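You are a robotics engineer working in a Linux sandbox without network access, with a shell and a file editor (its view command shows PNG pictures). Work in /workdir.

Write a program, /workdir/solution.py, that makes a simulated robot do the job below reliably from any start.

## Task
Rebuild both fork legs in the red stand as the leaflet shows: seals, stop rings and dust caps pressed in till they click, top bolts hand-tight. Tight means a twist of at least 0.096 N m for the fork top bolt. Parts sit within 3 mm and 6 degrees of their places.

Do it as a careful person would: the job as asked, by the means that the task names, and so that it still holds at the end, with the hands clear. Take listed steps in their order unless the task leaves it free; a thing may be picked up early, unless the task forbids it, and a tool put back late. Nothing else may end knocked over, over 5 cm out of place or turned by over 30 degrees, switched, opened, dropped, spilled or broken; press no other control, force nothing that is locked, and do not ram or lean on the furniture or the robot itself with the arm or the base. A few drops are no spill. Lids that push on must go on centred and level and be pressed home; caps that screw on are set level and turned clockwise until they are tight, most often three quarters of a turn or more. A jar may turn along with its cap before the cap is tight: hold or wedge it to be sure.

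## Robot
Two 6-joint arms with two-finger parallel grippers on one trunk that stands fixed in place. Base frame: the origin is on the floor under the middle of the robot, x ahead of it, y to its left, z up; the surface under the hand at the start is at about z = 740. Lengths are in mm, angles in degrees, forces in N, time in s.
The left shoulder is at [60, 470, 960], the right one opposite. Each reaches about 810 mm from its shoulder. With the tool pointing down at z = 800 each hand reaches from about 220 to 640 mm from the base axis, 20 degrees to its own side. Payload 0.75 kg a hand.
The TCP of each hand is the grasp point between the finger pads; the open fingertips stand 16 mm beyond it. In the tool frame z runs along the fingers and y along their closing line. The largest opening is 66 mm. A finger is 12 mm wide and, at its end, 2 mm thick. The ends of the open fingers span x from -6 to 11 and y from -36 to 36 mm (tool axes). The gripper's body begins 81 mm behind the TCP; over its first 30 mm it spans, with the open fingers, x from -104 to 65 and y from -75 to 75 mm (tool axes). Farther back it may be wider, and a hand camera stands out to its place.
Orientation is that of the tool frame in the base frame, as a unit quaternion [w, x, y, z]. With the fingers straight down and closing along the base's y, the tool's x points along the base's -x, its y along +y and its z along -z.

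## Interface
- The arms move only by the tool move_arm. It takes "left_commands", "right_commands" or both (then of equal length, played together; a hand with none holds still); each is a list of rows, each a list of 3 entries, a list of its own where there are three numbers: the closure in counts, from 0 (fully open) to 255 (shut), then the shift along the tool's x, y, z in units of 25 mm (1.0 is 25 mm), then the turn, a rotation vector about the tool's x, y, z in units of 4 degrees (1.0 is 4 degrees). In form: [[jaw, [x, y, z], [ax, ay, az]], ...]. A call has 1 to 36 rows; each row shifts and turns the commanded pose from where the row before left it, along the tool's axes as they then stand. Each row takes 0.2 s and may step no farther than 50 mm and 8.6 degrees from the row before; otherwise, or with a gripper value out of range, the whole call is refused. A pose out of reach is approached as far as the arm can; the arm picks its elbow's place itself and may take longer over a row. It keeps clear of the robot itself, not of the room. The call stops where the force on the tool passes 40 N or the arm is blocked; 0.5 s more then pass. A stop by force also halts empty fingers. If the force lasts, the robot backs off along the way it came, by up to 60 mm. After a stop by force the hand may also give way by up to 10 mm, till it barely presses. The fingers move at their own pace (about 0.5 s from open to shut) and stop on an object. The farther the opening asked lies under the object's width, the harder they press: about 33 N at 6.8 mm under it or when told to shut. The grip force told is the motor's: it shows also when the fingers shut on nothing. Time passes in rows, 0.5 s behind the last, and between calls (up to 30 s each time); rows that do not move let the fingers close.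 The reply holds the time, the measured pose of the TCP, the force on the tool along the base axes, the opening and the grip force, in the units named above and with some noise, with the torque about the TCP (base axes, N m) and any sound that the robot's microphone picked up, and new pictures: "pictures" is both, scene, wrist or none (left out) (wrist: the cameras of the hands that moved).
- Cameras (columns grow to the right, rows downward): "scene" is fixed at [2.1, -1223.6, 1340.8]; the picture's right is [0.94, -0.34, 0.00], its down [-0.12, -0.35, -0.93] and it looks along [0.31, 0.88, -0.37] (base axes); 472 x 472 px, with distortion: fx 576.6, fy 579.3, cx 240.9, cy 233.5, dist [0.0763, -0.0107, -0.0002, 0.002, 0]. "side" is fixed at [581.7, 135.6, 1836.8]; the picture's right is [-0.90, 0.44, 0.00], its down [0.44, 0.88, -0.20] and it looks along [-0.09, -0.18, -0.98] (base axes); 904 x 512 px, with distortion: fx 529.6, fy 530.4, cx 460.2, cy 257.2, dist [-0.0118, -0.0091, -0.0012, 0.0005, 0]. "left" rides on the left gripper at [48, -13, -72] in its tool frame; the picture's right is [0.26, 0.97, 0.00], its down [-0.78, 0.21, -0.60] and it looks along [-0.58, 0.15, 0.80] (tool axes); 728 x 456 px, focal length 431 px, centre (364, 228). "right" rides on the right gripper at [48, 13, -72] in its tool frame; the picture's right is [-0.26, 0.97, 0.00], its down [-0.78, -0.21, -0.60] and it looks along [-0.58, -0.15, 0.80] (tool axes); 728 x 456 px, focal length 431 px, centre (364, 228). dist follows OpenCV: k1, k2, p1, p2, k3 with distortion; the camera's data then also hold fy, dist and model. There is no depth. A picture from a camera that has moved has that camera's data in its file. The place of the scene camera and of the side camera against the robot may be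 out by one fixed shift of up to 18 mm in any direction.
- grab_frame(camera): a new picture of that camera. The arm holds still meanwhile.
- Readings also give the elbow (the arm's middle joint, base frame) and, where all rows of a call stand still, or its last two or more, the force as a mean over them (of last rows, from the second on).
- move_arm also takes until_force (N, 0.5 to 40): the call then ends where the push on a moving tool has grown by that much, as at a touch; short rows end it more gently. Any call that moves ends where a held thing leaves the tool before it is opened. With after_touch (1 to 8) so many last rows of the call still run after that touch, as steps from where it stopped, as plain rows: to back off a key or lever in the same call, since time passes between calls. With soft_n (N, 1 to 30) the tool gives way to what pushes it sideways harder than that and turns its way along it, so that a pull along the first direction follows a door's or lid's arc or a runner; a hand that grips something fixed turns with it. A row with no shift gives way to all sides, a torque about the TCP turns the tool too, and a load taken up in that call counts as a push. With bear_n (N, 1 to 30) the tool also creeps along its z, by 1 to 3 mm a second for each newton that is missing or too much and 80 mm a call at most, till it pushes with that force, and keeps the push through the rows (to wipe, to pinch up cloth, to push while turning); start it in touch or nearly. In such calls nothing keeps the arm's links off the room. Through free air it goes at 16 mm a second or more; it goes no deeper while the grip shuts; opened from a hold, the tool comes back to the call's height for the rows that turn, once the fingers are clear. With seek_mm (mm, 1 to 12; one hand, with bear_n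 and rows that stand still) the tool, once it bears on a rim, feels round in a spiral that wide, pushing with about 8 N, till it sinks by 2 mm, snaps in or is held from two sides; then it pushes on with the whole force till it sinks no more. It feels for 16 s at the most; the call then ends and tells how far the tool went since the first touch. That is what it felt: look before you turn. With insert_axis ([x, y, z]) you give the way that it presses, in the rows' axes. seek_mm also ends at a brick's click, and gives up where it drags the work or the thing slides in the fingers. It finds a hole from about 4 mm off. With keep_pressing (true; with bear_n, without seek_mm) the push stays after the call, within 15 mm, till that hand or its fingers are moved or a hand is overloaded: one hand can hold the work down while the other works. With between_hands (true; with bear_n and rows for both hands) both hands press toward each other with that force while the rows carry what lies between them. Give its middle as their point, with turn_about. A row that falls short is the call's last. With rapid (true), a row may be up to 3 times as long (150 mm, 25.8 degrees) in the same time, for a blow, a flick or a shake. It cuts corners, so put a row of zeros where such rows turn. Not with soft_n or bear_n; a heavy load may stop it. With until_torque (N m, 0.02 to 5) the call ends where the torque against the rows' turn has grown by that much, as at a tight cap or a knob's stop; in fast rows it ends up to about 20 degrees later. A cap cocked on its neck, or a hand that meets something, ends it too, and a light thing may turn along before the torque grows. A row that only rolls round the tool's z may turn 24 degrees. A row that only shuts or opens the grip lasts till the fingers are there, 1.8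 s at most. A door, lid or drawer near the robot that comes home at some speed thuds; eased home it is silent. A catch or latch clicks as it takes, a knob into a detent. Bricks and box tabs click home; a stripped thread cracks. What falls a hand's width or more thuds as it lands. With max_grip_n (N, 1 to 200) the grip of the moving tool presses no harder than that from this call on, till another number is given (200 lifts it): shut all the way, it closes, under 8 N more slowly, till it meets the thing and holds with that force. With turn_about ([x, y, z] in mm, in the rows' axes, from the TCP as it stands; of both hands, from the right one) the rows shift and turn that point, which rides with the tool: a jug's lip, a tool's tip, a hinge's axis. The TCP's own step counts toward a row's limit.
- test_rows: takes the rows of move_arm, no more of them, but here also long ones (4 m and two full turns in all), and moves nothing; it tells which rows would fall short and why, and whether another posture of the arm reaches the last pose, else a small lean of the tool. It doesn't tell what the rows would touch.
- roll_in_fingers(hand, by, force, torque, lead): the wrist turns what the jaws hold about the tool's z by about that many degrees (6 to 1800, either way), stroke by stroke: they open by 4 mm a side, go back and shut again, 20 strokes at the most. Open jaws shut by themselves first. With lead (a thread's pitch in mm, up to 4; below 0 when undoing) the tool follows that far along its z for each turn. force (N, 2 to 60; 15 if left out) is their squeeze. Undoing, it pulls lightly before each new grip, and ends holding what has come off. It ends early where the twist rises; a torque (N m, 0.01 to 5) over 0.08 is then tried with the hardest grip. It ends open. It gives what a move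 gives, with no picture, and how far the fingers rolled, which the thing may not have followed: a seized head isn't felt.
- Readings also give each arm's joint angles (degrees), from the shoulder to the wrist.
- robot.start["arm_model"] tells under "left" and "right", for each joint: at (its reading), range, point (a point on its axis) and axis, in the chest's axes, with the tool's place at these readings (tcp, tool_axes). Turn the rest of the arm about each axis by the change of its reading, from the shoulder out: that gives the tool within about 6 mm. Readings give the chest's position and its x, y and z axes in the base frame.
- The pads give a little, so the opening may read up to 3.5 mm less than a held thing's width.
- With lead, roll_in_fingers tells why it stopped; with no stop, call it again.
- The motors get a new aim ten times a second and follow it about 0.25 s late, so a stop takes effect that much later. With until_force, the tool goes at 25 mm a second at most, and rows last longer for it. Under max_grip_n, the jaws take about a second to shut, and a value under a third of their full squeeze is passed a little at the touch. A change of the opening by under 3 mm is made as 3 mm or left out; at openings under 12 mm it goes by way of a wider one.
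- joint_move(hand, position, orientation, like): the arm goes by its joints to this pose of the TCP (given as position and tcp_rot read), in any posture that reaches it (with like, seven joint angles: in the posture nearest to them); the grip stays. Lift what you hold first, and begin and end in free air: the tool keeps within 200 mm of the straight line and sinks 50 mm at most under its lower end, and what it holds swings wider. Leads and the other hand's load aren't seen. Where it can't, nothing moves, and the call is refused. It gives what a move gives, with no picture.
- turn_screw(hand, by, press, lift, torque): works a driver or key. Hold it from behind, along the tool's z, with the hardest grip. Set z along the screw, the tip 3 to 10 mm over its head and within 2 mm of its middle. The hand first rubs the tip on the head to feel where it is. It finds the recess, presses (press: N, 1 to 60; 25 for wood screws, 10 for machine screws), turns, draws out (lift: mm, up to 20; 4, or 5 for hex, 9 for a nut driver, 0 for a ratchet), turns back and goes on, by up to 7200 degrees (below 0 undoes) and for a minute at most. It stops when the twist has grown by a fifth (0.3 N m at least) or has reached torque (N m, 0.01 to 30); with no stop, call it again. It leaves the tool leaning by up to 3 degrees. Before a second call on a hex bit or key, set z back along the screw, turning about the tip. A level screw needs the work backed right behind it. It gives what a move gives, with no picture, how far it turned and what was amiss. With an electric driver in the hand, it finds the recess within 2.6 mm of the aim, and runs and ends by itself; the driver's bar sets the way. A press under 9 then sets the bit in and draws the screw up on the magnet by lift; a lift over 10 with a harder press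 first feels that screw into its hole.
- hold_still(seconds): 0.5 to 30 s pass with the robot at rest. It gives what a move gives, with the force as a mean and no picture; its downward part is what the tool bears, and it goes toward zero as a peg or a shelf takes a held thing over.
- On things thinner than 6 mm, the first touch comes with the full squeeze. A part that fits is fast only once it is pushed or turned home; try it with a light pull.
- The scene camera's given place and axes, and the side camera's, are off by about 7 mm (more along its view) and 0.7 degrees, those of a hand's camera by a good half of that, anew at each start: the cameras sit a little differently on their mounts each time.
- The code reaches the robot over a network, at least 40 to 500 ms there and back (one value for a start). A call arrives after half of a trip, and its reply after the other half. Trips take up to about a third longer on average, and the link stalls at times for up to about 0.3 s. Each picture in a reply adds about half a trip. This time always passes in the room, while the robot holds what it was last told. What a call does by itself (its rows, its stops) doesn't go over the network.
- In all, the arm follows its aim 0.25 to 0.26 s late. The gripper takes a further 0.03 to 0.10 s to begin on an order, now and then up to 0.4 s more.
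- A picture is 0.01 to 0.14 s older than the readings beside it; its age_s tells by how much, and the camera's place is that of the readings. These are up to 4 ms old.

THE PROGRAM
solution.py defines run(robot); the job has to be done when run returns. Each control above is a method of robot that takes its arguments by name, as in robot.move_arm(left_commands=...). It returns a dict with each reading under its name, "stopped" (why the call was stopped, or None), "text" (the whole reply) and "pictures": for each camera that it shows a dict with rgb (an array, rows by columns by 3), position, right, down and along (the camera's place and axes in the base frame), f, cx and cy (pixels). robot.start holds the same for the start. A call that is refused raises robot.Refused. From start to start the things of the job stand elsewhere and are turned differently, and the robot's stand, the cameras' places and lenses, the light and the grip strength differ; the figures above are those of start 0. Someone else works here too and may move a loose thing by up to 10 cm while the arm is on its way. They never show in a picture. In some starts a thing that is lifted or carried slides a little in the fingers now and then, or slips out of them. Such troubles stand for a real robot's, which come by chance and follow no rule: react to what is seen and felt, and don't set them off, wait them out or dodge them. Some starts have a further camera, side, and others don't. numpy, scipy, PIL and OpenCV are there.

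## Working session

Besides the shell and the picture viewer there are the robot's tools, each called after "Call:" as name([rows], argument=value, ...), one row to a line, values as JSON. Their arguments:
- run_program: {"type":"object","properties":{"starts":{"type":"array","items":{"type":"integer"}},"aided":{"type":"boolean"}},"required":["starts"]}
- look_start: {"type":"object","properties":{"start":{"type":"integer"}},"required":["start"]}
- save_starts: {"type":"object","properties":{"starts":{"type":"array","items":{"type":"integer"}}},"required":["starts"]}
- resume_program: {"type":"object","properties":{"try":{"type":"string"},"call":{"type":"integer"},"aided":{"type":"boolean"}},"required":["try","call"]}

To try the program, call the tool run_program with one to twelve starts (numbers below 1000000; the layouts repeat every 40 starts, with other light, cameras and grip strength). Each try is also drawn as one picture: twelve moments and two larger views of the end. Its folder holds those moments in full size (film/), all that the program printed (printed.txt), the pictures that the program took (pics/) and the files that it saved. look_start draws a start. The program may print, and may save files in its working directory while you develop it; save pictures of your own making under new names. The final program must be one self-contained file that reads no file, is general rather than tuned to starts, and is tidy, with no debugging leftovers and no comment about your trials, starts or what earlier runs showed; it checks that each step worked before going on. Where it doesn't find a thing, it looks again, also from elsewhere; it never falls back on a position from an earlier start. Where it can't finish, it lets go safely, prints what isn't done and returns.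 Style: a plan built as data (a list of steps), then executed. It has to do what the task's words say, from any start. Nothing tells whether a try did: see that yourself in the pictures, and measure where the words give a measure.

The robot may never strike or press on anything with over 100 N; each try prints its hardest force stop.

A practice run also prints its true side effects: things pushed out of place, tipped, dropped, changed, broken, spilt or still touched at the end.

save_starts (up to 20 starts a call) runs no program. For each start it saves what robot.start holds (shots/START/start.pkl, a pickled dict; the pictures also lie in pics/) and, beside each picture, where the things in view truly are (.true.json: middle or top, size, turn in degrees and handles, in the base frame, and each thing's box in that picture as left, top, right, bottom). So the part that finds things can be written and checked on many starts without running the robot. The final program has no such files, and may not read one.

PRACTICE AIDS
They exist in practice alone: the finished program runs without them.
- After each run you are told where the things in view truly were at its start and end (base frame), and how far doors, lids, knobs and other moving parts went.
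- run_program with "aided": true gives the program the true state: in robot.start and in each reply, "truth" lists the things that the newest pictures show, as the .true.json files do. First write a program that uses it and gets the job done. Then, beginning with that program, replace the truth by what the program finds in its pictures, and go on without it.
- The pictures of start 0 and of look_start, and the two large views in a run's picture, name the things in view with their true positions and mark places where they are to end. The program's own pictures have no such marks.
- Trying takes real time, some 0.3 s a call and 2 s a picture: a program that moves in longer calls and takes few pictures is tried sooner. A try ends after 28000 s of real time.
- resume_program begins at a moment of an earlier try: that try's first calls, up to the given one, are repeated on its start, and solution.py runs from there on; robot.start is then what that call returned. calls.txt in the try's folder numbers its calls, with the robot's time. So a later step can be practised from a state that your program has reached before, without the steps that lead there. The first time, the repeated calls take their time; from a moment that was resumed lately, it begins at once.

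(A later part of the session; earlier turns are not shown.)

```bash
cd /workdir; cat src/75_fitting.py
```

```text
# ---------------------------------------------------------------------------------------------------- fitting parts

@dataclass(frozen=True)
class Seat:
    """Where a part goes: through which mouth, and how high its middle is then.

    It hovers over the mouth till it is centred to within so many mm. Its tip enters to a first depth, helped by pushes
    if need be, and is then led on to a last one. The fingers stay over the mouth by a margin.
    """
    mouth: str
    height: float
    within: float
    entry: float
    depth: float = 0.0
    margin: float = 1.0
    pushes: tuple = ()
    hover: float = 3.0


SEATS = {
    "washer": Seat("leg", 940.3, 0.8, 0, margin=0.3),
    "seal": Seat("leg", 948, 0.6, 5, margin=0),
    "ring": Seat("leg", 954, 0.8, 0, margin=0.3),
    "driver": Seat("leg", 983, 0.8, 5, pushes=(6, 11), hover=4.5),
    "tube": Seat("leg", 936, 0.8, 20, 150, 7, (4, 8)),
    "cap": Seat("tube top", 965, 0.5, 0),
    "damper": Seat("tube top", 856, 1.2, 12, 90, 1.5),
    "spring": Seat("tube top", 966, 0.8, 9, 60, 3, (2,)),
    "spacer": Seat("tube top", 1039, 0.6, 6, 12, 1.5, (2,)),
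    "bolt": Seat("tube top", 1072, 0.6, 5.5, pushes=(2, 4)),
}
OUT_IN_THE_OPEN = ("driver", "tube", "cap", "bolt")
# Under which part's top the driver's face is led before it presses, as a depth under the leg's mouth.
DRIVING_DEPTH = {"seal": 9.0, "ring": 7.5}
FIRM_PUSH = (8, 13, 18, 22, 25, 28, 31, 33, 35, 36, 37)
CAP_TOP = 973.5
# For a part that is caught askew on its mouth: the opening of the fingers that level it, and how far past the mouth they go.
TAMPING = {"washer": (22, 1), "seal": (22, 1), "ring": (22, 1), "cap": (30, 8)}


def mouth_of(hand, kind):
    return SHAPES[SEATS[kind].mouth], frame(LEG[hand])


def tilt_of(part):
    return angle_between(part.pose[:3, 2] * np.sign(part.pose[2, 2]), Z)


def over_mouth(part):
    """How far the highest point of a part stands over its mouth."""
    tilt = np.radians(tilt_of(part))
    return part.place[2] + part.shape.top * np.cos(tilt) + part.shape.radius * np.sin(tilt) - SHAPES[SEATS[part.kind].mouth].top


def sticks_out(part):
    """Whether a part at its mouth is caught there instead of being on the way to its seat."""
    if part.kind in ("driver", "tube", "bolt"):
        return part.kind == "driver" or part.place[2] > SEATS[part.kind].height + 4 or tilt_of(part) > 9
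    return over_mouth(part) > {"washer": 0, "ring": 0, "seal": 2}.get(part.kind, 4)


class Fitter(Porter):
    """Puts the parts into the legs. Each leg is built by the arm on its side while the other one looks on."""

    def __init__(self, robot):
        super().__init__(robot)
        self.cap_height, self.clicks_before, self.anchored = {}, {}, {}

    def tip(self, arm):
        return carry(arm.held.pose, Z * arm.held.shape.bottom)

    def over(self, arm, height, aside=np.zeros(3)):
        """The tool's pose with the held part upright and its tip so high over the mouth, or as low as the fingers allow."""
        seat, part = SEATS[arm.held.kind], arm.pose @ arm.held.pose
        mouth = SHAPES[seat.mouth]
        upright = frame(LEG[arm.hand] + aside + Z * (mouth.top + height - arm.held.shape.bottom),
                        turn_onto(part[:3, 2], Z) @ part[:3, :3])
        tool = upright @ inverse(arm.held.pose)
        fingers = carry(tool, finger_balls(arm.gap)[:, :3])
        above = fingers[norm((fingers - LEG[arm.hand])[:, :2]) < mouth.radius + 3, 2]
        return shifted(tool, Z * max(0.0, mouth.top + seat.margin - above.min(initial=np.inf)))

    def watch(self, arm, target):
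        """Brings the other arm's camera to where it sees a target beside this arm. Gives the arms that can look."""
        watcher, (centres, radii) = arm.other, arm.balls(arm.q, loaded=False)

        def blocked(_, cameras):
            line = target + np.linspace(0.3, 1, 8)[:, None, None] * (cameras[:, :3, 3] - target)
            room = self.room.distance(line, [(arm.hand, "leg"), (arm.hand, "tube")]).min(0)
            hand = (cdist(line.reshape(-1, 3), centres[0]) - radii).min(1).reshape(line.shape[:2]).min(0)
            return 0.4 * np.maximum(25 - room, 0) + 0.4 * np.maximum(25 - hand, 0)

        return [arm, watcher] if self.face(watcher, target, (145, 185, 240), 22, blocked, 18) else [arm]

    def gauge(self, arms, afresh=False):
        """Measures the held part against the mouth. Tells whether it was seen well.

        The mouth is found afresh only while the part is high over it and hides little. An onlooker that misses it is left out.
        """
        arm, mouth = arms[0], mouth_of(arms[0].hand, arms[0].held.kind)
        for looker in arms:
            looker.base = self.anchored.get(looker.hand, looker.base)
        views = self.look(*arms)
        if afresh:
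            held = [(arm.held.shape, arm.pose @ arm.held.pose)]
            seen = [anchor(view, *mouth, held) or anchor(view, *mouth, held, 5.0) for view in views]
            if not any(seen):
                return False
            if not seen[-1]:
                del arms[1:], views[1:]
            self.anchored = {looker.hand: looker.base for looker in arms}
        if not self.find_in_hand(arm, views, [mouth]):
            return False
        tool = views[0].tool
        pose = fit_together(views, mouth, arm.held.shape, tool @ arm.held.pose, IN_HAND_SPREAD / 2, tool @ PINCH, squeeze_of(arm))
        arm.held.pose = inverse(views[0].tool) @ pose
        return True

    def bring_over(self, arm):
        """Carries the held part over its mouth. Gives the arms that can look at it there."""
        kind, shape = arm.held.kind, arm.held.shape
        seat = SEATS[kind]
        top = SHAPES[seat.mouth].top
        poses = turned_about(frame(LEG[arm.hand] + Z * (top + 5 - shape.bottom)), np.arange(0, 360, 4)) @ inverse(arm.held.pose)
        sinking = min(5 + max(seat.entry, seat.depth), carry(poses[0], LOWEST_CORNER[180])[2] - top - seat.margin - 5)
        stages = [poses, shifted(poses, Z * 22), shifted(poses, -Z * max(sinking, 0))]
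        cost = pose_costs(arm, stages, release_gap(kind), fingers=-1)
        if kind == "bolt":
            cost = cost + np.minimum(np.roll(cost, 9), 12)
        if np.isinf(cost.min()):
            self.put_aside(arm)
            raise Trouble("the %s sits in the hand so that it cannot be put in" % kind)
        joints = [arm.joints_for(poses[cost.argmin()]) for poses in stages]
        self.park(arm.other)
        if not arm.travel_to_any([joints[1]]):
            raise Trouble("the %s hand cannot get over the leg" % arm.hand)
        self.anchored = {}
        arm.claims = joints + [arm.joints_for(drawn_back(stages[2][cost.argmin()], 45))]
        arms = self.watch(arm, LEG[arm.hand] + Z * (top + 5))
        arm.claims = []
        return arms

    def centre(self, arms, aside):
        """Measures and corrects till a dip of the shoulder alone would bring the held part into the middle of the mouth."""
        arm = arms[0]
        seat, lean = SEATS[arm.held.kind], np.clip(80 / arm.held.shape.length, 0.7, 2.0)
        for attempt in range(6):
            arm.settle(self.over(arm, 0, aside), self.tip(arm), 0.65 * seat.within, lean, 6, hover=(seat.hover, seat.hover + 6))
            if self.gauge(arms):
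                goal = self.over(arm, 0, aside)
                miss = arm.miss(goal, self.tip(arm), after_dip=True)
                if (norm(miss[:2]) < seat.within * (1 + attempt / 4) and norm(miss[3:]) < 2 * lean
                        and seat.hover - 2 < self.short_of(arm, goal) < seat.hover + 8):
                    return True
        return False

    def short_of(self, arm, goal):
        return arm.above(goal, self.tip(arm))

    def enter(self, arms):
        """Dips the centred part into the mouth, or down onto it. Tells whether it has got there."""
        arm, seat = arms[0], SEATS[arms[0].held.kind]
        goal = self.over(arm, -seat.entry)
        arm.dip(self.tip(arm), self.short_of(arm, self.over(arm, -min(seat.entry + 0.5, 7) if seat.entry else 0.3)))
        if seat.entry > 7:
            arm.glide(goal, 2.5, touching=True)
        for _ in range(0 if seat.entry > 7 else 1 if seat.entry else 2):
            if self.short_of(arm, goal) > 0.8:
                arm.dip(self.tip(arm), min((2 if seat.entry else 1) * self.short_of(arm, goal), 4))
        for force in seat.pushes:
            if self.short_of(arm, goal) > 2:
                arm.push(self.tip(arm), [force])
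        seen = self.gauge(arms)
        tip = carry(arm.pose, self.tip(arm)) - LEG[arm.hand] - Z * SHAPES[seat.mouth].top
        upright = angle_between((arm.pose @ arm.held.pose)[:3, 2], Z) < 7
        if not seat.entry:
            return norm(tip[:2]) < 2 * seat.within + 0.5 * (not seen) and upright
        return norm(tip[:2]) < 3 and -tip[2] > 0.55 * seat.entry and upright

    def lower(self, arm):
        """Leads the part that has entered farther down, as long as it follows."""
        depth = SEATS[arm.held.kind].depth
        for stage in np.linspace(0, depth, 1 + int(np.ceil(depth / 40)))[1:]:
            goal = self.over(arm, -stage)
            if arm.glide(goal, 2.0 if depth < 20 else 5.0, touching=True) or self.short_of(arm, goal) > 10:
                return

    def lead_in(self, arm):
        """Leads the held part into its mouth as far as the fingers can follow, or else puts it aside. Tells which."""
        kind, arms = arm.held.kind, self.bring_over(arm)
        seat = SEATS[kind]
        for attempt in range(3 if kind == "driver" else 5):
            if not (self.gauge(arms, afresh=True) or self.gauge(arms, afresh=True)):
                arm.shunned.append(arm.q)
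                break
            arm.glide(self.over(arm, seat.hover + 4), 5)
            self.gauge(arms)
            if self.centre(arms, (attempt > 2) * 0.7 * about(2, 180 * attempt) @ unit(arm.pose[:3, 2] * [1, 1, 0])) and self.enter(arms):
                self.lower(arm)
                return True
            self.lift_out(arm, 22)
        self.put_aside(arm)
        return False

    def lift_out(self, arm, height):
        """Raises the held part till its tip is so high over the mouth."""
        top = SHAPES[SEATS[arm.held.kind].mouth].top
        arm.glide(shifted(arm.pose, Z * max(top + height - carry(arm.pose, self.tip(arm))[2], 2)), 5, touching=True)

    def put_in(self, hand, kind):
        arm = self.arms[hand]
        self.clicks_before.setdefault((hand, kind), arm.clicks)
        if (hand, kind) in self.fitted:
            return
        self.fetch(arm, kind, LEG[hand] + Z * (SHAPES[SEATS[kind].mouth].top + 5 - SHAPES[kind].bottom))
        if not self.lead_in(arm):
            raise Trouble("the %s does not go into its mouth" % kind)
        if kind == "bolt":
            self.start_thread(arm)
        arm.lost = self.let_go(arm)
        self.trace(arm)
        if (hand, kind) not in self.fitted:
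            raise Trouble("the %s has not gone into its place" % kind)

    # -- checking

    def trace(self, arm):
        """Finds out what has become of a part that has left the hand. If it left at its mouth and lies nowhere, it is inside."""
        part = arm.lost
        self.room.parts = [other for other in self.room.parts if other.kind != part.kind or norm(other.place - part.place) > 15]
        at_mouth = norm((part.place - LEG[arm.hand])[:2]) < 30 and part.place[2] > RIM - 30
        if not (at_mouth and self.inspect(arm, part)):
            missing = self.missing(part.kind)
            self.search(part.kind, part.place)
            if at_mouth and part.kind not in OUT_IN_THE_OPEN and self.missing(part.kind) == missing:
                self.fitted.add((arm.hand, part.kind))
        arm.lost = None

    def doubt(self, hand, kind, why):
        """Takes a part for lost at its seat, so that it is looked for again."""
        self.fitted.discard((hand, kind))
        self.arms[hand].lost = Part(kind, frame(LEG[hand] + Z * max(SEATS[kind].height, SHAPES[SEATS[kind].mouth].top)))
        raise Trouble(why)

    def inspect(self, arm, part, tamped=False):
        """Looks for a part at its mouth. Tells whether it has been found, be it in its place or caught on the way."""
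        hand, kind, leg = arm.hand, part.kind, LEG[arm.hand]
        mouth = mouth_of(hand, "cap" if kind == "tube" else kind)
        if kind == "tube":
            self.room.columns[hand, "tube"] = (leg, 13, TUBE_TOP)
        self.room.parts.append(part)
        views = self.views_of(arm, leg + Z * mouth[0].top, 35 if kind in OUT_IN_THE_OPEN else 60)
        self.room.parts.remove(part)
        seen = [anchor(view, *mouth) for view in views]
        if kind == "tube":
            if any(seen):
                self.fitted.add((hand, kind))
                return True
            del self.room.columns[hand, "tube"]
        found, sureness = self.find_on_mouth(views, part, mouth)
        if sureness > SURE and sticks_out(found):
            if kind in TAMPING and not tamped and self.tamp(arm, found):
                return self.inspect(arm, found, tamped=True)
            self.room.parts.append(found)
            return True
        if kind == "cap":
            return self.find_cap(arm, views)
        if kind in ("damper", "spring"):
            placed = carry(part.pose, Z * part.shape.bottom)[2] < TUBE_TOP - 8
        elif sureness > SURE:
            placed = norm((found.place - leg)[:2]) < 4
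        else:
            pose = frame(leg + Z * SEATS[kind].height)
            found, sureness = refit(views[:1], kind, pose, [mouth], 1.0, 2.0)
            placed = kind not in ("driver", "tube") and sureness > 0.3 and norm(found.place - pose[:3, 3]) < 5
        if placed:
            self.fitted.add((hand, kind))
            if kind == "bolt":
                self.room.columns[hand, "tube"] = (leg, 13, TUBE_TOP + 19)
        return placed

    def views_of(self, arm, target, dip):
        """Fresh views of a target: from the arm's own best vantage, and from the other arm if that looks on."""
        self.face(arm, target, (135, 175, 230), dip, room=18)
        return self.look(*[arm, arm.other][:1 + (np.abs(arm.other.q - PARKED).max() > 8)])

    @staticmethod
    def find_on_mouth(views, part, mouth):
        """The best fit of a part on a mouth, near where it left the hand, and its sureness."""
        tilts = [(0, 0)] + [(tilt, way) for tilt in (15, 30) for way in range(0, 360, 45) if part.shape.length < 70]
        upright = turn_onto(part.pose[:3, 2], Z) @ part.pose[:3, :3] if part.shape.length < 70 else part.pose[:3, :3]
        guesses = [frame(part.place - Z * sunk, about(2, way) @ about(1, tilt) @ about(2, -way) @ upright)
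                   for sunk in (0, 4, 8) for tilt, way in tilts]
        alike = np.array([likeness(views, part.kind, guess, [mouth]) for guess in guesses])
        fits = [refit(views, part.kind, guesses[k], [mouth], 2.5, 8.0, (20, 8, 4, 2)) for k in np.argsort(-alike)[:3]]
        return max(fits, key=lambda fit: fit[1])

    def find_cap(self, arm, views):
        """Looks how far the dust cap has slid down the tube. Tells whether it is on the tube at all."""
        leg = LEG[arm.hand]
        view = self.views_of(arm, leg + Z * (CAP_TOP + 12), 25)[0]
        bodies = [LEGS[HANDS.index(arm.hand)], (SHAPES["tube"], frame(leg + Z * SEATS["tube"].height))]
        anchor(view, *bodies[0], [(SHAPES["cap"], frame(leg + Z * SEATS["cap"].height)), bodies[1]])
        guesses = [frame(leg + Z * height) for height in np.arange(SEATS["cap"].height, TUBE_TOP, 4)]
        alike = [likeness(views + [view], "cap", guess, bodies) for guess in guesses]
        cap, sureness = refit(views + [view], "cap", guesses[np.argmax(alike)], bodies, 1.0, 3.0)
        if sureness > SEEN:
            self.fitted.add((arm.hand, "cap"))
            self.cap_height[arm.hand] = cap.place[2]
            self.room.columns[arm.hand, "cap"] = (leg, 20, cap.place[2] + cap.shape.top)
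        return sureness > SEEN

    # -- pressing

    def clicked(self, hand, kind):
        return self.arms[hand].clicks > self.clicks_before[hand, kind]

    def tamp(self, arm, part):
        """Levels a part that is caught on its mouth under the lower edges of both fingers. Tells whether they reach it."""
        (gap, depth), mouth = TAMPING[part.kind], mouth_of(arm.hand, part.kind)
        way = grasp(70, 180, 0, 22)
        poses = turned_about(frame(LEG[arm.hand] + Z * mouth[0].top), np.arange(0, 360, 5)) @ way
        cost = pose_costs(arm, [shifted(poses, Z * 3), shifted(poses, Z * 45)], gap, fingers=-2)
        goal, point = poses[cost.argmin()], inverse(way)[:3, 3]
        high = over_mouth(part) + 3
        self.park(arm.other)
        arm.jaw = jaw_for(gap)
        self.room.parts.append(part)
        there = np.isfinite(cost.min()) and arm.travel_to_any([arm.joints_for(shifted(goal, Z * (high + 22)))])
        self.room.parts.remove(part)
        if not there:
            return False
        anchor(self.look(arm)[0], *(LEGS[HANDS.index(arm.hand)] if part.kind != "cap" else mouth), [(part.shape, part.pose)])
        arm.glide(shifted(goal, Z * (high + 4)), 5)
        arm.settle(goal, point, 0.6, 2.0, 6, hover=(high, high + 8))
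        self.bear_down(arm, shifted(goal, -Z * depth), point, 4.0, 5.0)
        arm.glide(shifted(goal, Z * (high + 22)), 5, touching=True)
        return True

    @staticmethod
    def bear_down(arm, goal, point, step, lag):
        """Dips a point of the tool toward a goal step by step, till it is there or stays behind by more than a lag."""
        wanted = arm.above(goal, point)
        while arm.above(goal, point) > 0.5 and arm.above(goal, point) - wanted < lag:
            wanted = min(wanted, arm.above(goal, point)) - step
            if arm.dip(point, arm.above(goal, point) - wanted):
                return

    def drive_home(self, hand, kind):
        """Presses the part in the leg's mouth home with the driver."""
        arm = self.arms[hand]
        if not self.clicked(hand, kind):
            self.fetch(arm, "driver", LEG[hand] + Z * (RIM + 35))
            if self.lead_in(arm):
                arm.glide(self.over(arm, -DRIVING_DEPTH[kind]), 1.5, touching=True)
                if not self.clicked(hand, kind):
                    arm.push(self.tip(arm), FIRM_PUSH)
                self.lift_out(arm, 28)
        elif not arm.held and self.driver_home is not None:
            self.fetch(arm, "driver", self.driver_home[:3, 3])
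        if arm.held:
            self.put_aside(arm)
        if not self.clicked(hand, kind):
            self.doubt(hand, kind, "the %s does not click" % kind)

    def press_cap(self, hand, kind):
        """Presses the dust cap home with the fingertips on both sides of the tube."""
        if self.clicked(hand, kind):
            return
        arm, ways = self.arms[hand], list(itertools.product(range(42, 70, 4), (0, 180)))
        raised = max(0.0, self.cap_height[hand] - SEATS[kind].height)
        grasps = np.array([grasp(tilt, roll, 0, 0) for tilt, roll in ways])
        goals = turned_about(frame(LEG[hand] + Z * CAP_TOP), np.arange(0, 360, 6))[None] @ grasps[:, None]
        highs = shifted(goals, Z * (raised + 8))
        before = shifted(self.before(highs), Z * 8)
        cost = pose_costs(arm, [shifted(goals, Z * 8), highs, before], 46, [(hand, "cap")],
                          given=np.array([[((tilt - 55) / 10) ** 2 + 3 * (roll == 0)] for tilt, roll in ways]))
        best = np.unravel_index(cost.argmin(), cost.shape)
        goal, corner = goals[best], LOWEST_CORNER[ways[best[0]][1]]
        self.park(arm.other)
        arm.jaw = jaw_for(46)
        if np.isinf(cost.min()) or not arm.travel_to_any([arm.joints_for(before[best])]):
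            raise Trouble("the %s hand cannot reach the dust cap" % hand)
        for _ in range(2):
            anchor(self.look(arm)[0], SHAPES["capped leg" if raised < 3 else "leg"], frame(LEG[hand]))
            arm.glide(highs[best])
        arm.set_gap(29.5, 2)
        for height in np.arange(raised - 4, 7, -10):
            if arm.glide(shifted(goal, Z * height), 3, touching=True) or arm.above(goal, corner) > height + 8:
                break
        else:
            arm.settle(goal, corner, 0.7, 1.5, 6, hover=(3, 10))
            arm.dip(corner, arm.above(goal, corner) + 2)
            if not self.clicked(hand, kind):
                arm.push(corner, FIRM_PUSH[:7])
        arm.glide(shifted(arm.pose, Z * 10), 4, touching=True)
        arm.set_gap(46, 2)
        arm.glide(self.before(arm.pose), 10, touching=True)
        if not self.clicked(hand, kind):
            self.doubt(hand, kind, "the dust cap does not click")
        if self.find_cap(arm, []) and self.cap_height[hand] > SEATS[kind].height + 4:
            self.clicks_before[hand, kind] = arm.clicks
            raise Trouble("the dust cap is not home")

    @staticmethod
    def before(poses):
        return shifted(poses, -50 * unit(poses[..., :3, 2] * [1, 1, 0]))
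```

```bash
cd /workdir; cat src/30_arm.py
```

```text
# ---------------------------------------------------------------------------------------------------- moving an arm

USUAL_PLAY = np.array([0.16, 0.9, 0.25, 0.12, 0.17, 0.1])
USUAL_SAG = np.array([0, -0.4, -0.2, 0, -0.15, 0])
STIFFNESS = np.array([0.75, 4.6, 4.0, 0.55, 0.9, 0.2])
TRAVEL_ROOM = 16.0
STRETCHED = 76.0
UNSTRETCH = np.array([0, 0, 30.0, 0, 10, 0])
SWEEP = np.array([1, 1, 0.8, 0.4, 0.5, 0.3])
NO_LOAD = np.zeros((0, 4))


class Trouble(Exception):
    """A step went wrong; it is tried again from a fresh look."""


class Stopped(Trouble):
    """A move through free air was stopped."""


class NoWay(Trouble):
    """A posture cannot be reached through free air."""


def jaw_for(gap):
    return int(np.clip(round(255 * (1 - gap / FULL_GAP)), 0, 255))


def read_pose(reply, hand):
    w, x, y, z = reply[hand + "_tcp_rot"]
    return frame(np.array(reply[hand + "_position"]) - SHOULDER[hand], Rotation.from_quat([x, y, z, w]).as_matrix())


class Arm:
    """One arm. Joint angles q are as read; the true pose in the kit's frame follows from offsets and base.

    held is the part in its fingers, with the pose in the tool's frame, and lost is a part as it was when it left them
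    unasked. claims are postures that the arm is about to take, and shunned ones have led to a trouble.
    """

    def __init__(self, robot, hand, room):
        self.robot, self.hand, self.room = robot, hand, room
        self.other = None
        self.base = SHOULDER[hand].copy()
        self.offsets = np.zeros(6)
        self.sag, self.slack, self.heading = USUAL_SAG.copy(), USUAL_PLAY.copy(), np.zeros(6)
        self.jaw, self.clicks = 0, 0
        self.held, self.lost, self.claims, self.shunned = None, None, [], []
        self.random = np.random.default_rng(1)
        self.take_in(robot.start)
        self.command, self.aim = read_pose(robot.start, hand), self.q

    def take_in(self, reply):
        """Joins the coarse joint readings with the finer reading of the tool's place."""
        self.clicks += any(sound in reply.get("text", "") for sound in ("snap", "click"))
        self.gap, self.grip_force = reply[self.hand + "_finger_gap"], reply[self.hand + "_grasp_force"]
        self.force = np.array(reply[self.hand + "_contact_force"], float)
        q = np.array(reply[self.hand + "_joint angles"])[[0, 1, 3, 4, 5, 6]] * READING_SIGN[self.hand]
        told, model = read_pose(reply, self.hand), forward(q)[0]
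        weight = np.array([0.6, 0.6, 0.6, 1, 1, 1])
        miss = np.r_[told[:3, 3] - model[:3, 3], turn_vector(told[:3, :3] @ model[:3, :3].T)]
        self.q = q + np.linalg.lstsq(np.vstack([jacobian(q) * weight[:, None], np.eye(6)]),
                                     np.r_[miss * weight, np.zeros(6)], rcond=None)[0]

    def pose_at(self, q):
        return shifted(forward(q + self.offsets)[0], self.base)

    @property
    def pose(self):
        return self.pose_at(self.q)

    def joints_for(self, pose):
        return backward(shifted(pose, -self.base)) - self.offsets

    # -- keeping clear

    @property
    def load(self):
        if self.held is None:
            return NO_LOAD
        shape = self.held.shape
        points = np.vstack([circle(shape.radius, z, 8) for z in np.linspace(shape.bottom, shape.top, 2 + int(shape.length / 14))])
        return np.c_[carry(self.held.pose, points), np.zeros(len(points))]

    def balls(self, q, gap=None, loaded=True):
        """Centres and radii of balls that cover fingers, load, hand and arm, for rows of joint angles."""
        pose, elbow, wrist = forward(np.atleast_2d(q) + self.offsets)
        hand = np.vstack([finger_balls(self.gap if gap is None else gap), self.load if loaded else NO_LOAD, BODY_BALLS])
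        share = np.linspace(0, 1, 7)[None, :, None]
        links = np.concatenate([elbow[:, None] + share * (wrist - elbow)[:, None], share[:, 2:] * elbow[:, None]], 1)
        return (np.concatenate([carry(pose, hand[:, :3]), links], 1) + self.base,
                np.r_[hand[:, 3], np.full(7, 38.0), np.full(5, 50.0)])

    def apart(self, q, their_q):
        """For rows of joint angles, the room between this arm and the other one in any of its given postures."""
        def thinned(arm, rows):
            centres, radii = arm.balls(rows)
            used = (radii > 5) | (np.arange(len(radii)) % 5 == 0)
            return centres[:, used], radii[used]

        (centres, radii), (theirs, their_radii) = thinned(self, q), thinned(self.other, their_q)
        between = cdist(centres.reshape(-1, 3), theirs.reshape(-1, 3)) - np.tile(their_radii, len(theirs))
        return (between.min(1).reshape(centres.shape[:2]) - radii).min(1)

    def clearance(self, q):
        """For rows of joint angles, the room that the arm has. The hand keeps off the upper arm and the waist's axis."""
        q = np.atleast_2d(q)
        (centres, radii), (_, elbow, wrist) = self.balls(q), forward(q)
        hand, upper = centres[:, :-12] - self.base, unit(elbow)[:, None]
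        beside = norm(hand - upper * np.clip((hand * upper).sum(-1, keepdims=True), 0, 300)) - radii[:-12]
        ahead = (wrist * about(2, q[:, 0])[:, :, 0]).sum(1)
        return np.minimum.reduce([(self.room.distance(centres) - radii).min(1), beside.min(1) - 55, ahead - 100,
                                  self.apart(q, np.array([self.other.q] + self.other.claims)) - 10])

    def dislike(self, q):
        """A cost for postures near those that have led to a trouble."""
        return sum(6.0 * (np.abs(q - bad).max(-1) < 20) for bad in self.shunned)

    def advance(self, a, b, need):
        """How far the straight way from a to b is free."""
        path = np.linspace(a, b, int(np.abs(b - a) @ SWEEP / 1.6) + 3)
        for first in range(1, len(path), 16):
            piece = path[first:first + 16]
            free = self.clearance(piece) >= need(piece)
            if not free.all():
                return path[max(first + free.argmin() - 3, 0)]
        return b

    def route(self, goal):
        """Joint waypoints to the goal: straight, by way of a lift, or by two random trees that grow toward each other."""
        start, ends = self.q, np.array([self.q, goal])
        at_ends = self.clearance(ends)
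        if at_ends[1] < -4:
            raise NoWay("the goal of the %s arm is not free" % self.hand)

        def need(q):
            return np.minimum(TRAVEL_ROOM, (at_ends - 2 + 0.5 * np.abs(q[:, None] - ends) @ SWEEP).min(1))

        def grow(tree, q, origin=None):
            if origin is None:
                origin = int(np.argmin([np.abs(node - q) @ SWEEP for node, _ in tree]))
            reached = self.advance(tree[origin][0], q, need)
            if reached is q or np.abs(reached - tree[origin][0]) @ SWEEP > 3:
                tree.append((reached, origin))
            return reached is q

        def joined_at(i, j):
            return self.shortened(self.branch(trees[0], i)[::-1] + self.branch(trees[1], j), need)

        trees = [[(end, None)] for end in (start, goal)]
        if self.advance(start, goal, need) is goal:
            return [goal]
        for tree in trees:
            for up, back in ((40, 0), (100, 20), (180, 50), (260, 90), (330, 130)):
                pose = self.pose_at(tree[0][0])
                q = self.joints_for(shifted(pose, Z * up - back * unit((pose[:3, 3] - self.base) * [1, 1, 0])))
                if joint_room(q) < 0 or not grow(tree, q, len(tree) - 1):
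                    break
        for i, j in sorted(itertools.product(range(len(trees[0])), range(len(trees[1]))), key=sum)[1:]:
            if self.advance(trees[0][i][0], trees[1][j][0], need) is trees[1][j][0]:
                return joined_at(i, j)
        for attempt in range(500):
            tree, other = trees[attempt % 2], trees[1 - attempt % 2]
            near = start + (goal - start) * self.random.uniform(0, 1, 6) if attempt % 4 < 2 else tree[0][0]
            count = len(tree)
            grow(tree, np.clip(near + self.random.normal(0, 25, 6) - [0, 10, 0, 0, 0, 0], JOINT_LOW + UNSTRETCH, JOINT_HIGH))
            if len(tree) > count and grow(other, tree[-1][0]):
                return joined_at(len(trees[0]) - 1, len(trees[1]) - 1)
        raise NoWay("no free way for the %s arm" % self.hand)

    @staticmethod
    def branch(tree, index):
        nodes = []
        while index is not None:
            node, index = tree[index]
            nodes.append(node)
        return nodes

    def shortened(self, nodes, need):
        path, i = [], 0
        while i < len(nodes) - 1:
            i = next(j for j in range(len(nodes) - 1, i, -1)
                     if j == i + 1 or self.advance(nodes[i], nodes[j], need) is nodes[j])
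            path.append(nodes[i])
        return path

    # -- commands

    def send(self, **arguments):
        try:
            reply = self.robot.move_arm(**arguments)
        except self.robot.Refused as refusal:
            raise Trouble("a move was refused: %s" % refusal)
        self.take_in(reply)
        self.other.take_in(reply)
        return reply

    def play(self, aims, **options):
        """Sends joint aims as rows and keeps track of the commanded pose. Gives the reason of a stop, if any.

        The robot takes shifts to a tenth of a mm and turns to a hundredth of a degree, so the rows are rounded likewise.
        """
        rows, poses, pose = [], [], self.command
        for goal in forward(np.array(aims))[0]:
            way = inverse(pose) @ goal
            for left in range(int(max(norm(way[:3, 3]) / 49, norm(turn_vector(way[:3, :3])) / 8.5)) + 1, 0, -1):
                way = inverse(pose) @ goal
                step, spin = np.round(way[:3, 3] / left, 1), np.round(turn_vector(way[:3, :3]) / left, 2)
                rows.append([int(self.jaw), (step / 25).tolist(), (spin / 4).tolist()])
                pose = pose @ frame(step, turn(spin))
                poses.append(pose)
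        self.aim = aims[-1]
        for first in range(0, len(rows), 36):
            reply = self.send(**{self.hand + "_commands": rows[first:first + 36]}, **options)
            self.command = poses[first:first + 36][-1]
            if reply["stopped"]:
                self.command, self.aim = read_pose(reply, self.hand), self.q
                return reply["stopped"]
            if self.hand + " hand out of reach" in reply["text"] and norm(self.command[:3, 3] - forward(self.q)[0][:3, 3]) > 25:
                self.shunned.append(aims[-1])
                self.aim = self.q
                return "kept from its way"
        return None

    def lose(self):
        self.lost, self.held = Part(self.held.kind, self.pose @ self.held.pose), None
        raise Trouble("the %s is no longer in the %s hand" % (self.lost.kind, self.hand))

    def feels_held(self):
        """Whether opening and grip force fit the part that the hand is thought to hold."""
        return 1.2 * self.held.shape.radius < self.gap < 2 * self.held.shape.radius + 3 and self.grip_force > 0.45

    def follow(self, path, touching=False, **options):
        """Leads the joints along a path. Each aim runs ahead by the slack that friction leaves, and by the sag.

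        In free air both are learnt from what falls short, and a stop is a trouble. In touch a stop is told instead.
        """
        start = self.q
        moves = np.diff(np.vstack([start, path]), axis=0)
        ways = np.sign(moves) * (np.abs(moves) * len(path) > 0.02)
        aims = list(path + self.sag + ways * self.slack)
        aims[-1] += 0.4 * self.slack * [0, ways[-1, 1] == 0, 0, 0, 0, 0]
        stopped = self.play([(self.aim + aims[0]) / 2] + aims + [aims[-1]] * 2 + [path[-1] + self.sag], **options)
        if stopped and "left the tool" in stopped and self.held:
            self.play([self.aim] * 3)
            if not self.feels_held():
                self.lose()
        way = ways[-1]
        short = (path[-1] - self.q) * np.abs(way)
        short += 0.04 * way * ((self.q - start) * way < 0.015)
        if not touching:
            if stopped:
                raise Stopped("the %s arm was %s" % (self.hand, stopped))
            reverse = (way * self.heading < 0) & (np.abs(path[-1] - start) < 2)
            self.slack = np.clip(self.slack + 0.2 * short * way * reverse, 0.6 * USUAL_PLAY, 1.7 * USUAL_PLAY)
            self.sag = self.sag + np.clip(np.where(reverse, 0.3, 0.5) * short, -0.7, 0.7)
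        self.heading = np.where(way == 0, self.heading, way)
        return stopped

    def paced(self, waypoints, haste):
        """A path through waypoints that starts and ends gently and slows down where the elbow is stretched."""
        path = [self.q]
        for waypoint in waypoints:
            start, shares = path[-1], np.linspace(0, 1, 30)
            q = start + np.outer(shares, waypoint - start)
            poses = forward(q)[0]
            rows = np.maximum(norm(np.diff(poses[:, :3, 3], axis=0)) / 42,
                              norm(turn_vector(np.swapaxes(poses[:-1, :3, :3], 1, 2) @ poses[1:, :3, :3])) / 8.0)
            clock = np.r_[0, np.cumsum(rows / (haste * np.clip((q[1:, 2] - 38) / 42, 0.2, 1)) + 1e-6)]
            ticks = np.linspace(0, clock[-1], int(clock[-1]) + 3)[1:]
            path += list(start + np.outer(np.interp(ticks, clock, shares), waypoint - start))
        return np.array([path[0] + 0.3 * (path[1] - path[0])] + path[1:-1]
                        + [path[-1] + share * (path[-2] - path[-1]) for share in (0.4, 0.1, 0)])

    def travel(self, goal):
        """Goes to joint angles through free air. A stretched arm may read its own friction as a push, and goes on slower.

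        Sag beyond the usual is put down in part to an error in the reckoning of the commanded pose.
        """
        drift = 0.6 * (self.sag - USUAL_SAG)
        self.command = forward(self.aim - drift)[0] @ inverse(forward(self.aim)[0]) @ self.command
        self.aim, self.sag = self.aim - drift, self.sag - drift
        for haste in (1.0, 0.5, 0.4, 0.3, 0.3, 0.3, 0.3, 0.3):
            try:
                self.follow(self.paced(self.route(goal), haste))
                return
            except Stopped as stop:
                if self.q[2] > STRETCHED or "force" not in str(stop):
                    raise
        raise Trouble("the %s arm does not get on" % self.hand)

    def travel_to_any(self, goals):
        """Goes to the first of some postures to which there is a way. Tells whether there was one."""
        for goal in goals:
            try:
                self.travel(goal)
                return True
            except NoWay:
                self.shunned.append(goal)
        return False

    def glide(self, goal, pace=8.0, **options):
        """Goes straight to a pose, at so many mm a row."""
        start = self.pose
        count = int(max(norm(goal[:3, 3] - start[:3, 3]) / pace,
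                        norm(turn_vector(start[:3, :3].T @ goal[:3, :3])) / 5)) + 1
        shares = np.r_[np.arange(1, count), count - 0.3, count] / count
        path = self.joints_for(np.array([blend(start, goal, share) for share in shares]))
        if np.abs(np.diff(np.vstack([self.q, path]), axis=0)).max() > 25 or path[:, 2].min() < 14:
            raise Trouble("the %s arm cannot go straight to its goal" % self.hand)
        return self.follow(path, **options)

    def above(self, goal, point):
        return carry(self.pose, point)[2] - carry(goal, point)[2]

    def miss(self, goal, point, after_dip=False):
        """The shift of a point of the tool and the turn that lead to a goal pose, now or after a dip to its height."""
        pose = self.pose_at(self.dipped(self.q, point, self.above(goal, point) * after_dip))
        return np.r_[carry(goal, point) - carry(pose, point), turn_vector(goal[:3, :3] @ pose[:3, :3].T)]

    def settle(self, goal, point, within, lean, tries, height=1.0, hover=None):
        """Nudges as few joints as will do till a point of the tool is where the goal pose has it, or something is in the way.

        With hover, a range of heights, the point stays that far over the goal, where a dip will lead it there.
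        """
        sag, weight = self.sag, 1 / np.array([within, within, height, lean, lean, lean])
        for left in range(tries, -1, -1):
            miss, above = self.miss(goal, point, bool(hover)), self.above(goal, point)
            astray = above - np.mean(hover) if hover and not hover[0] < above < hover[1] else 0.0
            if norm(miss[:2]) < within and abs(miss[2]) < height and norm(miss[3:]) < lean and not astray:
                return True
            if np.abs(self.sag - sag).max() > 1.1:
                self.sag = sag
                self.play([self.q + sag])
                return False
            moves = jacobian(self.q + self.offsets)
            moves[:3] += np.cross(np.radians(moves[3:].T), self.pose[:3, :3] @ point).T
            effort, rise = 0.04 * norm(moves.T * weight), moves[2]
            if hover:
                moves = moves - np.outer(moves[:, 1], rise / rise[1])
            best = (np.inf, None)
            for used in itertools.product((0, 1), repeat=6):
                m = moves * weight[:, None] * used
                change = np.linalg.solve(m.T @ m + np.eye(6), m.T @ (miss * weight))
                cost = ((m @ change - miss * weight) ** 2).sum() + change @ change + effort ** 2 @ used
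                best = min(best, (cost, change), key=lambda choice: choice[0])
            q, above = self.q + best[1], above + rise @ best[1]
            if hover and not hover[0] < above < hover[1]:
                q = self.dipped(q, point, above - np.mean(hover))
            if left:
                self.follow(q[None])
        return False

    def clear_off(self, distance=45.0):
        """Leaves what the empty fingers are at, by the freest of a few straight ways."""
        pose = self.pose
        back = -unit(pose[:3, 2] * [1, 1, 0])
        ways = unit([back + 0.15 * Z, 0.4 * Z - pose[:3, 2], Z])
        paths = [self.joints_for(shifted(np.tile(pose, (7, 1, 1)), np.outer(np.linspace(0, distance, 7), way))) for way in ways]
        room = [np.minimum(self.clearance(path), 12).sum() + 10 * min(joint_room(path).min(), 0)
                - 10 * max(np.abs(np.diff(path, axis=0)).max() - 15, 0) for path in paths]
        self.follow(np.clip(paths[np.argmax(room)][1:], JOINT_LOW - 4, JOINT_HIGH + 4), touching=True)

    def dipped(self, q, point, depth):
        """Joint angles with the shoulder alone turned so far that a point of the tool sinks by a depth."""
        reach = norm((carry(self.pose_at(q), point) - self.base)[:2])
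        return q + [0, np.degrees(depth / reach), 0, 0, 0, 0]

    def dip(self, point, depth):
        """Lowers a point of the tool by the shoulder alone: friction holds the other joints exactly as they are."""
        return self.follow(np.linspace(self.q, self.dipped(self.q, point, depth), int(abs(depth) / 2) + 3)[1:], touching=True)

    def give(self, point, force):
        """How far the joints give way to a force that the tool exerts at a point."""
        lever = self.pose[:3, :3] @ point
        moves = jacobian(self.q + self.offsets)
        return (np.degrees(moves[:3].T @ force) + moves[3:].T @ np.cross(lever, force)) / 1000 / STIFFNESS

    def push(self, point, forces):
        """Pushes straight down at a point of the tool with one force after the other, till something clicks."""
        aim, clicks, trim = self.aim, self.clicks, np.zeros(3)
        for force in forces:
            if self.play([aim + self.give(point, -Z * force - trim)] * 2):
                return
            if self.clicks > clicks:
                break
            trim += 0.6 * np.clip(Z * force - self.force, -7, 7)
        self.play([(aim + self.aim) / 2, aim, aim])

    def set_gap(self, gap, rows=1, **options):
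        self.jaw = jaw_for(gap)
        if self.play([self.aim] * rows, **options):
            self.play([self.aim] * rows, **options)
```

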